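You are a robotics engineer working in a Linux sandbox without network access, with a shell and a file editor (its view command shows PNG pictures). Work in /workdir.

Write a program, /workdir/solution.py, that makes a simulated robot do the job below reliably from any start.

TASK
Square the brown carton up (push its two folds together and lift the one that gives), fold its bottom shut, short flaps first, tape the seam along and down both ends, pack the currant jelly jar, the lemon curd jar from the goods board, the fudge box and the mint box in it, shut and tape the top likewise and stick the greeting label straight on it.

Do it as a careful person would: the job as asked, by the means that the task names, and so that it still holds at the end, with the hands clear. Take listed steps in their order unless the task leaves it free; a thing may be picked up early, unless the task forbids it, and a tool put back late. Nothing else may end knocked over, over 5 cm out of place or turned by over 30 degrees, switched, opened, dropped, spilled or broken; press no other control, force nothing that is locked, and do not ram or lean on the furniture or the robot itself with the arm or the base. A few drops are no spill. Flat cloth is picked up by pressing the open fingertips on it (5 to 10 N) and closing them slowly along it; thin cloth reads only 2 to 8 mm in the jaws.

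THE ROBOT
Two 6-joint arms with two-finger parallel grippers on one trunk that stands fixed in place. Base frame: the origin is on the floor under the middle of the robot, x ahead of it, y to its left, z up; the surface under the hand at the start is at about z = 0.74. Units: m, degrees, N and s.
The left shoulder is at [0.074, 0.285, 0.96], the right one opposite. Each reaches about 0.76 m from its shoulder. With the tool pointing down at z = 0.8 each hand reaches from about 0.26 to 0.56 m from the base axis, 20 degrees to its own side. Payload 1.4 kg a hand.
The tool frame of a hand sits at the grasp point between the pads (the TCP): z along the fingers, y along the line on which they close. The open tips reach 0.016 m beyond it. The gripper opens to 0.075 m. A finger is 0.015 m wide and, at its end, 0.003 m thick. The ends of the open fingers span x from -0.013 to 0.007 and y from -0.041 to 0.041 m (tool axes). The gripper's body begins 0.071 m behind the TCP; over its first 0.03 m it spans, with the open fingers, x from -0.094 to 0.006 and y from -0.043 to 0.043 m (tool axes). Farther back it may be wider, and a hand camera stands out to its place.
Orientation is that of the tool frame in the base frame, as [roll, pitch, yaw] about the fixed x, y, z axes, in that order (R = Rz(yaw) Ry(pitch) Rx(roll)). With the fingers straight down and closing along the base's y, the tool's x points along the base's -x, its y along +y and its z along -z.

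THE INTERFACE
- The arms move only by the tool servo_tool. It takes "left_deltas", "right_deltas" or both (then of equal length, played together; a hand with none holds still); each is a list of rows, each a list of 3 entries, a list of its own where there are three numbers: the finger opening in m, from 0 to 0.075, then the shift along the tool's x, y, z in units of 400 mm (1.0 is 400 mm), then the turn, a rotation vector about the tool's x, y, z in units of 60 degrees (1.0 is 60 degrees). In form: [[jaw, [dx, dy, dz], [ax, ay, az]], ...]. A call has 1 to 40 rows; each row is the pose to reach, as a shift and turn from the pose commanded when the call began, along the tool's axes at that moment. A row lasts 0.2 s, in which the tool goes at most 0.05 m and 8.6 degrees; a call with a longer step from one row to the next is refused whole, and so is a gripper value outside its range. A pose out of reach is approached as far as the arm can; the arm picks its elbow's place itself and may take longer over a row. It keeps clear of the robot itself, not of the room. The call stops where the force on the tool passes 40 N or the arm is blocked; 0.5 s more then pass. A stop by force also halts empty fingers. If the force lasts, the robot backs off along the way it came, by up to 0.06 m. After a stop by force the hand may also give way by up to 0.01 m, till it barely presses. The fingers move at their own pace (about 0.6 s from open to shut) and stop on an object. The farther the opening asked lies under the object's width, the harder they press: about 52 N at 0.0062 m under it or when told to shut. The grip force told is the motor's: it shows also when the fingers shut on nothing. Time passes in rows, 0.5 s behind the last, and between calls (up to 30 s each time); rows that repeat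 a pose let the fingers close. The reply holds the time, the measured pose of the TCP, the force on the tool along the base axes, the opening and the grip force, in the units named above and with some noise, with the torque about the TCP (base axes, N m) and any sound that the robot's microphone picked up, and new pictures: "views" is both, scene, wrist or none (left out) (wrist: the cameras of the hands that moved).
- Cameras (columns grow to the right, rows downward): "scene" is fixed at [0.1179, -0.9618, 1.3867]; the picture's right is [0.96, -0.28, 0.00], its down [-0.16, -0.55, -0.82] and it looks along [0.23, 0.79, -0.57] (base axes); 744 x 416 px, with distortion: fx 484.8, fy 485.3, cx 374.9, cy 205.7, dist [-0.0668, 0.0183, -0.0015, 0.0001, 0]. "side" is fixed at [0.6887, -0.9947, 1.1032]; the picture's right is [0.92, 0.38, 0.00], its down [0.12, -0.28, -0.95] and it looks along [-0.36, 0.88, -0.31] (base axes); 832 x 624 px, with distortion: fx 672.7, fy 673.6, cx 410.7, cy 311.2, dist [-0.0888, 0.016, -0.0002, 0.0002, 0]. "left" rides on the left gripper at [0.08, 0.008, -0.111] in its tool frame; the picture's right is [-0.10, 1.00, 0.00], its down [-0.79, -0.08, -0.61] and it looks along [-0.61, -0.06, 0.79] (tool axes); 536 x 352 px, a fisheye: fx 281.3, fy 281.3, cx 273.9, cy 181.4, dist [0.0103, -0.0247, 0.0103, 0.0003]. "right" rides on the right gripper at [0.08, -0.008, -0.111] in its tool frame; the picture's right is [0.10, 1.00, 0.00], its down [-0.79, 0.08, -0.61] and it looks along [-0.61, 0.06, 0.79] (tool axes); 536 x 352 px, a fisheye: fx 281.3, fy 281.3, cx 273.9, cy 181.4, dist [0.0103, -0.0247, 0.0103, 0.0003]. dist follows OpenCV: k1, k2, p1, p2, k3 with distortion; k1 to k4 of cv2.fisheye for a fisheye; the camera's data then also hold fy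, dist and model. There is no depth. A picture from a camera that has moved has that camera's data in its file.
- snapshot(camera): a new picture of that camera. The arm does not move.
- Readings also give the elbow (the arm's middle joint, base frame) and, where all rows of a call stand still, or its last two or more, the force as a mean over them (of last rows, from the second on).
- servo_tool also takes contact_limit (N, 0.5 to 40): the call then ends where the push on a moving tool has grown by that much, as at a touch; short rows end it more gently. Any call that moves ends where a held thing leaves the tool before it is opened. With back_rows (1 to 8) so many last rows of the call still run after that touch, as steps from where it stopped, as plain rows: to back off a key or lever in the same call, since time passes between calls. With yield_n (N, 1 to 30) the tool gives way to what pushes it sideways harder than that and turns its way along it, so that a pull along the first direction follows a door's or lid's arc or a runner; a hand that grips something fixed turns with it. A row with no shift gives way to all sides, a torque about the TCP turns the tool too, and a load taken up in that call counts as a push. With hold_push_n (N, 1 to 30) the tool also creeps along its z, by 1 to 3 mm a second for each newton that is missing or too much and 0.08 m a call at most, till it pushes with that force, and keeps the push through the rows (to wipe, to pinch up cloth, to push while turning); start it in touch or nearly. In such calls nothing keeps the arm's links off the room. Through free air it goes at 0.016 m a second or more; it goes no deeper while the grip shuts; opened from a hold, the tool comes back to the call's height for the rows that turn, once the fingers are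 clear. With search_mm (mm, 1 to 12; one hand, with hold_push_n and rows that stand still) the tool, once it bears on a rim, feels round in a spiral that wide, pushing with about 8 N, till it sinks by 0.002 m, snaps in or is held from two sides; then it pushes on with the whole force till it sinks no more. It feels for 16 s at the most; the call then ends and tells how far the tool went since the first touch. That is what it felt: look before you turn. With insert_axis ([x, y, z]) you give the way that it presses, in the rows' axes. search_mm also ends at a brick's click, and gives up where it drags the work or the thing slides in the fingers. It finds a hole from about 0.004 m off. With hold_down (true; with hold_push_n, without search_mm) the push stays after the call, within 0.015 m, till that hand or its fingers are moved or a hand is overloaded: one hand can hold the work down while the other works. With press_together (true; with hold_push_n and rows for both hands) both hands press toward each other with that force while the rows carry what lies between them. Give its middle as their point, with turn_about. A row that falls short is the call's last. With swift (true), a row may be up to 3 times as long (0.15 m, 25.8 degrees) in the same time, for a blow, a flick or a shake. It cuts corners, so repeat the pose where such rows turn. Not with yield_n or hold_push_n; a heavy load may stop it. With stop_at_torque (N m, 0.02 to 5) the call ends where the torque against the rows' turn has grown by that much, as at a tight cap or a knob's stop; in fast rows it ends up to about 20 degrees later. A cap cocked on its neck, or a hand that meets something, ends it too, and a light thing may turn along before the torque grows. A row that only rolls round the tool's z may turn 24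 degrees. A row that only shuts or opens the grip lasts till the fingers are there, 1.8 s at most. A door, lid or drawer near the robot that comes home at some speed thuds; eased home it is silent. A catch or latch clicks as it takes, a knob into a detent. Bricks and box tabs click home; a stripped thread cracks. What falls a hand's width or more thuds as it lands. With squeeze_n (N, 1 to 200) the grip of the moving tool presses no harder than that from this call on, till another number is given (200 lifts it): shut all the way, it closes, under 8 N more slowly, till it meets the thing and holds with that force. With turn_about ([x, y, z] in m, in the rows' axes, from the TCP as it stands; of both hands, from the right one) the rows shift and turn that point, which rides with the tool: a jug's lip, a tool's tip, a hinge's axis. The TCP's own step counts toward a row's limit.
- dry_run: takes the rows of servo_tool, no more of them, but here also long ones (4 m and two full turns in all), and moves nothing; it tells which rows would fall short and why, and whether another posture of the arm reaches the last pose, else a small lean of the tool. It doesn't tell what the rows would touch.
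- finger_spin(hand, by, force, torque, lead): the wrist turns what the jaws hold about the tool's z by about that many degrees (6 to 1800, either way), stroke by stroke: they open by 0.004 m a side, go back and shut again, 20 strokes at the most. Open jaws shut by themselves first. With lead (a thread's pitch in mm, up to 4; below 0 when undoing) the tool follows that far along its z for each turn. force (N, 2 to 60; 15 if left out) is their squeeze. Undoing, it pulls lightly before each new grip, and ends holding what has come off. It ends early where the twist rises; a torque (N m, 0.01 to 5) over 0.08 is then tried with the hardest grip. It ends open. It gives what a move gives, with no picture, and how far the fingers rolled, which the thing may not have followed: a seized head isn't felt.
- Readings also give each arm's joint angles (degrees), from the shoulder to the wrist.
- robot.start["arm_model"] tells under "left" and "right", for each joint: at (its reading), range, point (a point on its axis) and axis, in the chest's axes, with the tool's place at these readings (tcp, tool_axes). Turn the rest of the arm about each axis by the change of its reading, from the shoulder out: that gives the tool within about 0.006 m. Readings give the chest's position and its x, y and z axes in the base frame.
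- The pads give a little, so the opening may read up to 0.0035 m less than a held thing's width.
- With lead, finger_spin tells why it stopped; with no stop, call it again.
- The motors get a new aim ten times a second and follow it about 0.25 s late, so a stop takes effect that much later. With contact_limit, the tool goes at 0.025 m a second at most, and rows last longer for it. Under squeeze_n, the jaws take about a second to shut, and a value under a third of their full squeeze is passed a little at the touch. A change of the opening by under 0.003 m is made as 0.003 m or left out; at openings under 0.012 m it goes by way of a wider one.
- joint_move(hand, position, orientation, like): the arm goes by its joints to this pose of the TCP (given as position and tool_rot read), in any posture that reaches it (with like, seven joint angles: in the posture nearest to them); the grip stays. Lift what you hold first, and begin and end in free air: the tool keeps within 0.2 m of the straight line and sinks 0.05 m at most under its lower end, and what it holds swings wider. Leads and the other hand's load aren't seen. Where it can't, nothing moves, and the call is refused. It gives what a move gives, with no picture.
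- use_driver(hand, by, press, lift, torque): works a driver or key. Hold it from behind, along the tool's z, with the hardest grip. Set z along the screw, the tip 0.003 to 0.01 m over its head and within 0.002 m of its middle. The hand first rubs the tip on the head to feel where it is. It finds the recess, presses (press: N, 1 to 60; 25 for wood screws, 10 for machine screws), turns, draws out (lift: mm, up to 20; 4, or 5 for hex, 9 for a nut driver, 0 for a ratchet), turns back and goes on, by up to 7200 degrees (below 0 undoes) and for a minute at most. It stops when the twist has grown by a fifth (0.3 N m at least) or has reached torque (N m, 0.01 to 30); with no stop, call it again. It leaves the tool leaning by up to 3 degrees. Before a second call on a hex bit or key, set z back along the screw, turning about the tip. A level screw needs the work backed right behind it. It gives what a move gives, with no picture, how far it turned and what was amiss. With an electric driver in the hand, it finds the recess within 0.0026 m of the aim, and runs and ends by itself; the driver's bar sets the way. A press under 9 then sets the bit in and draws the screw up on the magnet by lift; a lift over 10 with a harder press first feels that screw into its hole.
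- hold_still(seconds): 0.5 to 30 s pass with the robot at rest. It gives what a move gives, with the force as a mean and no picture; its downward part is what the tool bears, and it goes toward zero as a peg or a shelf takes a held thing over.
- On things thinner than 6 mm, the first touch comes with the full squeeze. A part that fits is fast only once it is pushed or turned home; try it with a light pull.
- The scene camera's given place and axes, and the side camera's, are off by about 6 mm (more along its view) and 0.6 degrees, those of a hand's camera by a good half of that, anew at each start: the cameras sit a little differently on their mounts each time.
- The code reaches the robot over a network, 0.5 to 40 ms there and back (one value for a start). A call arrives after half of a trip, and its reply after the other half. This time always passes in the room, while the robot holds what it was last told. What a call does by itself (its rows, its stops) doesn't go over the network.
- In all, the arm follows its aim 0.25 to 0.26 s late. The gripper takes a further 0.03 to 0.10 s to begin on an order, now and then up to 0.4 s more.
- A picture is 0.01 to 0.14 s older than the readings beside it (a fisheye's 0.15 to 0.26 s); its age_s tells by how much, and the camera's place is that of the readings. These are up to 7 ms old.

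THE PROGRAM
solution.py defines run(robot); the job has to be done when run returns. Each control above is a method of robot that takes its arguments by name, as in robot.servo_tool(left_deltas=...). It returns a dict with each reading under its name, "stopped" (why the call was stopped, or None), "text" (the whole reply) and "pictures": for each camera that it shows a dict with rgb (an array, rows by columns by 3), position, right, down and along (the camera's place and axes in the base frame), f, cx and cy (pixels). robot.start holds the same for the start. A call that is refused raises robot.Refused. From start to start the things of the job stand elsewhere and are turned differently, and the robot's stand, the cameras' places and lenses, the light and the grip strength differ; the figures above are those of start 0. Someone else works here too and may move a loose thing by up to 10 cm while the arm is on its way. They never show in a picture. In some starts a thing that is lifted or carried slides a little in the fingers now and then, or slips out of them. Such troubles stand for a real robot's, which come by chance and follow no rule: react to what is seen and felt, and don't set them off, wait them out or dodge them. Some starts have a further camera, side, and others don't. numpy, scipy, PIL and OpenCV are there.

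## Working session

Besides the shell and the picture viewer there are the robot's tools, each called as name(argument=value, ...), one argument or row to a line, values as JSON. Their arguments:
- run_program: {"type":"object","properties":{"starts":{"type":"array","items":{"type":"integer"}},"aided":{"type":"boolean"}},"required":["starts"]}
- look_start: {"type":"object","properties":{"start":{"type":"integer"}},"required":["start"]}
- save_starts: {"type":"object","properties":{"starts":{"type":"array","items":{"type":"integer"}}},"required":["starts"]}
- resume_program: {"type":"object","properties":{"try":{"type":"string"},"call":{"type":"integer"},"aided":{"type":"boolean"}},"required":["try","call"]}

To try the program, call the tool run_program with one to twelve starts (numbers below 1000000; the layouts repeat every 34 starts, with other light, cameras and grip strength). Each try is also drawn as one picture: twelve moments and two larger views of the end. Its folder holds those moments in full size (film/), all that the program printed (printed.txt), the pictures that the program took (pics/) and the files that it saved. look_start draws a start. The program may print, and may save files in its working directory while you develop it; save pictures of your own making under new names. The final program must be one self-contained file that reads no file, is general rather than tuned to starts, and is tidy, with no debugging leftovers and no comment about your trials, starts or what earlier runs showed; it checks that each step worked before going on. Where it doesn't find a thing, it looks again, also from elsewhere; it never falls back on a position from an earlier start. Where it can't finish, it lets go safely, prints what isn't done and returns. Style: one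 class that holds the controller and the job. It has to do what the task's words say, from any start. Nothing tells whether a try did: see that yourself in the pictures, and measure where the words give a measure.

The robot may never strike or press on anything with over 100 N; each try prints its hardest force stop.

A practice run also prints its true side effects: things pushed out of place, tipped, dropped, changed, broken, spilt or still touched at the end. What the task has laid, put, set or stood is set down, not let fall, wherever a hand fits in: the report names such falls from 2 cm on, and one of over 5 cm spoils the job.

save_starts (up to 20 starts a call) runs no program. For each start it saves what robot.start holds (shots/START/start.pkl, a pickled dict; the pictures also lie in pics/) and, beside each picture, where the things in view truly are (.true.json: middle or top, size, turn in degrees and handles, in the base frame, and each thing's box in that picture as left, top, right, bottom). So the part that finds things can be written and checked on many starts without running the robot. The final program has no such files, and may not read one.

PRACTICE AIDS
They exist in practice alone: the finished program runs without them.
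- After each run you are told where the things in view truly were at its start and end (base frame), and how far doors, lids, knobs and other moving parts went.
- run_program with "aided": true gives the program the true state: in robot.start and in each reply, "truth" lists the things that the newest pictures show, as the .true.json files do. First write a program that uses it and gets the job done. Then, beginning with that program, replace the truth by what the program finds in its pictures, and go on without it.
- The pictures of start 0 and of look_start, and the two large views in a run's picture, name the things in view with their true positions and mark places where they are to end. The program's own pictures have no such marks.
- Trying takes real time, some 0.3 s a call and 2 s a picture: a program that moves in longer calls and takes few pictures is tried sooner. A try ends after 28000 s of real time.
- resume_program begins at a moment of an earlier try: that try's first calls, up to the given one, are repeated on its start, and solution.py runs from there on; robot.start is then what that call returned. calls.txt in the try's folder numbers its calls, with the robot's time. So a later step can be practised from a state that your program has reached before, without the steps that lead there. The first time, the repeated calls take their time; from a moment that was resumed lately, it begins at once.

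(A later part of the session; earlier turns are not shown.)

```bash
cd /workdir; cat solution.py; ls; wc -l src/*.py
```

```text
import sys;sys.path.insert(0,'/workdir/dev')
from trial import *
def run(robot):
    b=trial(robot,stop=0,verbose=('gauge',))
    seam=pose([.43,-.16,.92],spin(2,136))
    def cycle():
        if b.gun_home is None or b.plan_gun([b.at["tape gun"]], True).worth < 0.002:
            b.move_gun(b.parking_place())
        grasp=b.grasp
        hold=b.hold_gun
        def first(F):
            del b.hold_gun;hold(F);b.say('on table');b.gauge_gun()
        b.hold_gun=first
        try:b.take_gun(True)
        finally:b.__dict__.pop('hold_gun',None)
        b.gauge_gun()
        b.hover(seam,(-SEAM_END,.035,15))
        b.hover(seam,(SEAM_END,.035,46))
        b.put_down('right',b.at['tape gun'],.05)
    while b.reply['time']<300:
        try:cycle()
        except Unfinished as e:
            b.report('cycle',e);F=b.at['tape gun'];b.let_go();G=b.locate('tape gun','right');b.say('fell at',fmt(F[:2,3],1e3),'lies',fmt(G[:2,3],1e3))
dev
pics
runs
shots
solution.py
src
start0
tmp
   249 src/00_head.py
   226 src/10_kin.py
   193 src/20_move.py
    92 src/30_cam.py
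   159 src/40_cal.py
   146 src/50_fit.py
   143 src/55_scene.py
   109 src/60_see.py
   148 src/70_square.py
   138 src/72_carry.py
   146 src/74_fold.py
   254 src/76_tape.py
    82 src/78_turn.py
    98 src/80_pack.py
    71 src/82_label.py
    88 src/90_run.py
     3 src/99_tail.py
  2345 total
```

```bash
cd /workdir; cat src/76_*.py
```

```text
    # ------------------------------------------------------------------ taping

    @staticmethod
    def gun_grips(taping):
        """Tool poses in the gun's frame, the best first: those for taping, or all that reach it where it lies."""
        pitch, roll = np.transpose([(12, 180), (5, 180), (19, 180)] if taping else
                                   [(35, 0), (25, 0), (45, 0), (12, 180), (15, 0), (25, 180), (0, 180), (5, 0), (-15, 180)])
        return pose([-0.087, -0.024, 0.029], attitude(0, pitch, roll))

    def plan_gun(self, frames, taping):
        """The right hand's best grip on the gun at each of some frames, and its worth."""
        grips = self.gun_grips(taping)
        tools = np.array(frames) @ grips[:, None]
        tools = np.concatenate([tools, backed(tools, 0.06)], 1)
        best, worth = self.choose("right", tools, 0.001 * np.arange(len(grips)), 0.012, jaw=0.05, skip=FINGERTIPS,
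                                  ignore=["tape gun"], other=False)
        return SimpleNamespace(hand="right", grip=grips[best], worth=worth)

    def parking_place(self):
        """A place near the gun's own where it can be taken in the grip for taping."""
        home = self.at["tape gun"]
        x, y, turn = options(np.arange(max(self.edge + 0.1, 0.32), 0.53, 0.02), home[1, 3] + np.arange(-0.1, 0.07, 0.02),
                             np.arange(65, 116, 10))
        frames = pose(np.c_[x, y, 0 * x + TABLE], spin(2, turn + np.degrees(np.arctan2(y + 0.3, x - 0.06))))
        points = place(frames, GUN_BALLS[:, :3])
        cartons = [block(frame, [0.22, 0.16, 0.3]) for frame in (self.at["carton"], self.work_places("top")[0][0])]
        room = np.min([self.room(points, ("tape gun",)) - 0.05] + [self.distance(points, box).min(-1) - 0.14 for box in cartons], 0)
        here, there = (self.solve("right", at @ self.gun_grips(False))[1] for at in (home, frames[:, None]))
        ease = np.minimum(np.minimum(here, there).max(1), self.solve("right", frames[:, None] @ self.gun_grips(True))[1].max(1))
        return frames[np.argmax(np.minimum(ease, 15) * 0.005 + np.minimum(room, 0) - 0.1 * np.abs(y - home[1, 3]))]

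    def take_gun(self, taping, also=()):
        """Pick the tape gun up by its handle, in a grip that serves at other frames too."""
        for attempt in range(3):
            grip = self.reach_for("tape gun", lambda: self.plan_gun([self.at["tape gun"], *also], taping), 0.05, 0.06).grip
            tool = self.at["tape gun"] @ grip
            if self.grasp("right", tool, 0.022, 200, 0.06):
                self.gun_home = self.at["tape gun"] if self.gun_home is None else self.gun_home
                self.hold_gun(inverse(grip))
                self.line(right=[shifted(tool, 0.02 * UP), self.over("right", tool, 0.14 if taping else 0.04)], speed=0.06)
                return
        raise Unfinished("the tape gun cannot be gripped")

    def hold_gun(self, in_hand):
        self.take("tape gun", "right", in_hand, 0.46, GUN_BALLS, (-0.01, -0.015, 0.029))

    def gauge_gun(self):
        """See how the gun lies in the fingers, for it may slide between them."""
        tool = self.tool("right")
        frame, fit = self.match([self.snap("right")], "tape gun", self.parts("tape gun"), tool @ self.load["right"].frame,
                                0.015, 6, plane=tool[:3, [2, 0, 1]])
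        if fit > SURE:
            self.hold_gun(inverse(tool) @ frame)
        self.bearing["right"] = place(self.load["right"].frame, ROLLER)

    def over(self, hand, tool, height):
        """The pose straight over another that is as near to a height as the arm allows."""
        heights = np.linspace(height, 0.03, 6)
        tools = pose(tool[:3, 3] + np.outer(heights, UP), tool[:3, :3])
        return tools[self.choose(hand, tools[:, None], -0.1 * heights, 0.01, other=False)[0]]

    def put_down(self, hand, frame, jaw, back=0.06):
        """Set what a hand bears straight down at a frame and let go of it."""
        load = self.load[hand]
        tool = frame @ inverse(load.frame)
        self.make_way(hand, tool)
        self.go(hand, self.over(hand, tool, np.clip((self.aimed(hand) - tool)[2, 3], 0.03, 0.14)), speed=0.15)
        self.line(**{hand: shifted(tool, 0.03 * UP)}, speed=0.08)
        self.settle(hand, within=0.004, tries=1)
        self.line(**{hand: shifted(tool, 0.002 * UP)}, speed=0.025)
        self.load[hand] = None
        self.line(**{hand: tool}, hold=2, push={hand: -UP})
        self.leave(hand, jaw, backed(tool, back))
        self.note(load.name, frame)

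    def move_gun(self, frame):
        self.take_gun(False, [frame])
        self.put_down("right", frame, 0.05)

    def rolling_gun(self, seam, stops):
        """Tool poses that have the roller's axis at places (along, up) of the seam's frame, the gun leaning onward."""
        along, up, lean = np.transpose(stops)
        axes = spin(1, lean) @ aim(EY, -UP)
        return seam @ pose(np.stack([along, 0 * along, up], -1), axes) @ pose(-ROLLER) @ inverse(self.load["right"].frame)

    def plan_shutting(self, seam, other):
        """Where the left hand's open fingertips press both long flaps down, out of the gun's way."""
        along, pitch, turn = options([0.04, 0.055, 0.07], np.arange(20, 56, 5), [-15, 0, 15])
        tools = seam @ tip_at(np.outer(along, EX), attitude(180 + turn, pitch))
        cost = 0.1 * np.abs(along - 0.05) + 0.0001 * (np.abs(pitch - 38) + 2 * np.abs(turn))
        best, worth = self.choose("left", np.stack([shifted(tools, z * UP) for z in (0.08, 0)], 1), cost, 0.012, jaw=OPEN,
                                  ignore=("carton",) + self.packed, other=other)
        return SimpleNamespace(tool=tools[best], worth=worth)

    def plan_steadying(self, seam, stops):
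        """Where a left fingertip, leaning enough to grip, holds the carton down: as near the seam as the gun allows."""
        along, across, yaw, roll = options(np.arange(0.03, 0.091, 0.015), np.arange(-0.056, 0, 0.012), np.arange(90, 161, 5), [90, -90])
        tools = seam @ tip_at(np.c_[along, across, 0 * along], attitude(yaw, 49, roll))
        balls = self.arm_balls("left", self.solve("left", tools)[0], 0, FINGERTIPS)
        gap = np.min([self.apart("left", *balls, other) for other in self.solve("right", self.rolling_gun(seam, stops))[0]], 0)
        aside = shifted(tools, np.outer(-0.058 - across, seam[:3, 1]) + 0.02 * UP)
        cost = 0.04 * along - 0.3 * across - np.minimum(gap, 0.018) - 2 * np.minimum(gap, 0.006)
        best, worth = self.choose("left", np.stack([aside, tools], 1), cost, 0.012, jaw=0, skip=FINGERTIPS,
                                  ignore=("carton",) + self.packed, other=False)
        return SimpleNamespace(tool=tools[best], aside=aside[best], worth=min(worth, gap[best]))

    def steady(self, plan):
        self.line(left=shifted(plan.tool, 0.012 * UP), speed=0.08)
        self.line(left=plan.tool, speed=0.025)
        self.lean(left=-STEADYING * UP)

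    def unsteady(self, plan):
        self.lean(left=0 * UP)
        self.line(left=[shifted(plan.tool, 0.015 * UP), plan.aside])

    def roll(self, seam, stops, speed=0.025, hold=0):
        """Move the gun through stops; says what was heard."""
        heard = len(self.sounds)
        if not self.line(right=self.rolling_gun(seam, stops), speed=speed, hold=hold):
            raise Unfinished("the tape gun was stopped")
        return self.sounds[heard:]

    def hover(self, seam, stop):
        """Bring the gun to a stop in free air, and make sure where its roller is."""
        self.go("right", self.rolling_gun(seam, [stop])[0])
        self.gauge_gun()
        self.roll(seam, [stop], 0.04)
        self.settle("right", within=0.003)

    def bear(self, seam, onward=0, down=0):
        """Press the roller on the carton while the left hand holds against it; with no force given, ease off."""
        force, weight = onward * seam[:3, 0], self.push["left"][2] * UP
        self.lean(left=weight - 0.85 * force * weight.any(), right=force - down * UP, rows=5)
        if (onward or down) and np.linalg.norm(self.miss("right")) > 0.016:
            self.bear(seam)
            raise Unfinished("the carton gives way under the roller")

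    def stamp(self, seam, stop, onward, down):
        """Bring the roller up to the carton and press ever harder until the tape is heard to take; says whether it did."""
        heard = len(self.sounds)
        self.roll(seam, [stop], 0.02)
        for force in (4, 5.5, 7):
            self.bear(seam, force * onward, force * down)
            if "rip" in self.sounds[heard:]:
                return True
        self.bear(seam)
        return False

    def tape_along(self, seam, stops):
        """Set the roller on the near end of the seam and roll it through stops; says what was heard on the way."""
        if not self.stamp(seam, (-SEAM_END, ROLLER_RADIUS, FIRST_LEAN), 0, 1):
            raise Unfinished("the tape does not take on the seam")
        self.bear(seam, 0.8, 7)
        heard = self.roll(seam, stops, hold=1)
        self.bear(seam)
        return heard

    def tape_wall(self, seam, onward, lean, depths):
        """Press the tape on an end wall at one depth after another: the seam's frame as felt, and the stretches laid."""
        stretches = 0
        for k, depth in enumerate(depths):
            if k:
                self.bear(seam)
            if any(self.stamp(seam, (-onward * END_WALL, depth + more * onward, lean), onward, 0) for more in (0, 0.004)):
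                stretches += 1
                seam = shifted(seam, np.clip(self.miss("right") @ seam[:3, 0] - 0.002 * onward, -0.005, 0.005) * seam[:3, 0])
        return seam, stretches

    def tack(self, end):
        """Press the long flaps flat and fix them with a short strip, since tape takes only on a shut carton."""
        seam, r = self.seam(end), ROLLER_RADIUS
        stop = (0.0, r, FIRST_LEAN)
        hold = self.plan_shutting(seam, self.solve("right", self.rolling_gun(seam, [stop]))[0][0]).tool
        self.go("left", shifted(hold, 0.08 * UP), OPEN)
        self.settle("left")
        self.line(left=shifted(hold, 0.02 * UP), speed=0.04, push={"left": -5 * UP})
        self.jaw["left"] = 0.026
        self.line(left=shifted(hold, 0.002 * UP), speed=0.02, hold=3, push={"left": -HOLDING * UP})
        if abs(self.miss("left")[2]) > 0.012:
            raise Unfinished("the flaps do not go down")
        self.bends.update({(end, side): 90.0 for side in HINGE})
        self.note("carton", self.at["carton"])
        self.hover(seam, (-SEAM_END, r + 0.022, FIRST_LEAN))
        heard = self.tape_along(seam, [stop])
        self.roll(seam, [(-0.02, r + 0.03, FIRST_LEAN), (-0.1, r + 0.09, FIRST_LEAN)], 0.1)
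        self.line(left=shifted(hold, 0.012 * UP), speed=0.02, push={"left": 0 * UP})
        self.line(left=shifted(hold, 0.06 * UP))
        if heard.count("rip") < 2:
            raise Unfinished(f"the tape does not take on the {end}")
        self.tacked += (end,)

    def lay_tape(self, end):
        """Run the gun up one end wall, along the seam and down the other, and cut."""
        seam, r, wall, first, last = self.seam(end), ROLLER_RADIUS, END_WALL, FIRST_LEAN, LAST_LEAN
        (high, _, deep), heard = TAIL, len(self.sounds)
        at_first = self.plan_steadying(seam, [(-wall, deep, first), (-wall, high, first)])
        at_last = self.plan_steadying(seam, [(wall + 0.012, high, last), (wall, deep, last), (wall, deep, 34)])
        self.hover(seam, (-wall - 0.022, deep, first))
        self.go("left", at_first.aside, 0)
        self.steady(at_first)
        seam, rising = self.tape_wall(seam, 1, first, TAIL[::-1])
        self.bear(seam)
        self.unsteady(at_first)
        self.go("left", at_last.aside)
        self.roll(seam, [(-wall - 0.006, high, first), (-wall - 0.002, r + 0.004, first), (-SEAM_END, r + 0.012, first)], 0.04)
        self.settle("right", within=0.003)
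        self.tape_along(seam, [(-0.02, r, first + 5), (0.04, r, 35), (SEAM_END, r, last - 4)])
        self.roll(seam, [(SEAM_END + 0.005, r + 0.005, last), (wall + 0.012, r, last), (wall + 0.012, high, last)], 0.04)
        self.steady(at_last)
        self.settle("right", within=0.003)
        seam, sinking = self.tape_wall(seam, -1, last, TAIL)
        laid = self.sounds[heard:]
        for lean in (40, 34, 28, 22):
            if ("snap" in self.roll(seam, [(wall + 0.0003 * (42 - lean), deep, lean)], 0.02, 1)
                    or np.linalg.norm(self.miss("right")) > 0.012):
                break
        self.bear(seam)
        self.unsteady(at_last)
        self.roll(seam, [(wall + 0.025, deep, 35), (wall + 0.025, 0.04, 35)], 0.06)
        if min(rising, sinking) < 2 or "snap" in laid[laid.index("rip"):]:
            raise Unfinished(f"the tape on the {end} is not whole")
        self.strips += (end,)
        if min(rising, sinking) < len(TAIL) and self.strips.count(end) < 2:
            raise Unfinished(f"the tape on the {end} is short")
        self.taped += (end,)

    def tape(self, end):
        """Shut an end's folded flaps and tape them."""
        if end in self.taped:
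            return
        if end not in self.tacked:
            self.fold(end)
        self.bring(end, 0.03, taping=True)
        self.rest("left")
        if self.gun_home is None or self.plan_gun([self.at["tape gun"]], True).worth < 0.002:
            self.move_gun(self.parking_place())
        self.take_gun(True)
        if end not in self.tacked:
            self.tack(end)
        self.lay_tape(end)
        self.rest("left")
        self.gauge_gun()
        self.put_down("right", self.at["tape gun"], 0.05)
        self.inspect(self.at["carton"])

    def return_gun(self):
        """Put the tape gun back where it lay."""
        for attempt in range(3):
            self.move_gun(self.gun_home)
            off = inverse(self.gun_home) @ self.locate("tape gun", "right")
            if np.linalg.norm(off[:2, 3]) < 0.02 and abs(heading(off[:3, 0])) < 12:
                return
        raise Unfinished("the tape gun does not come to lie in its place")
```

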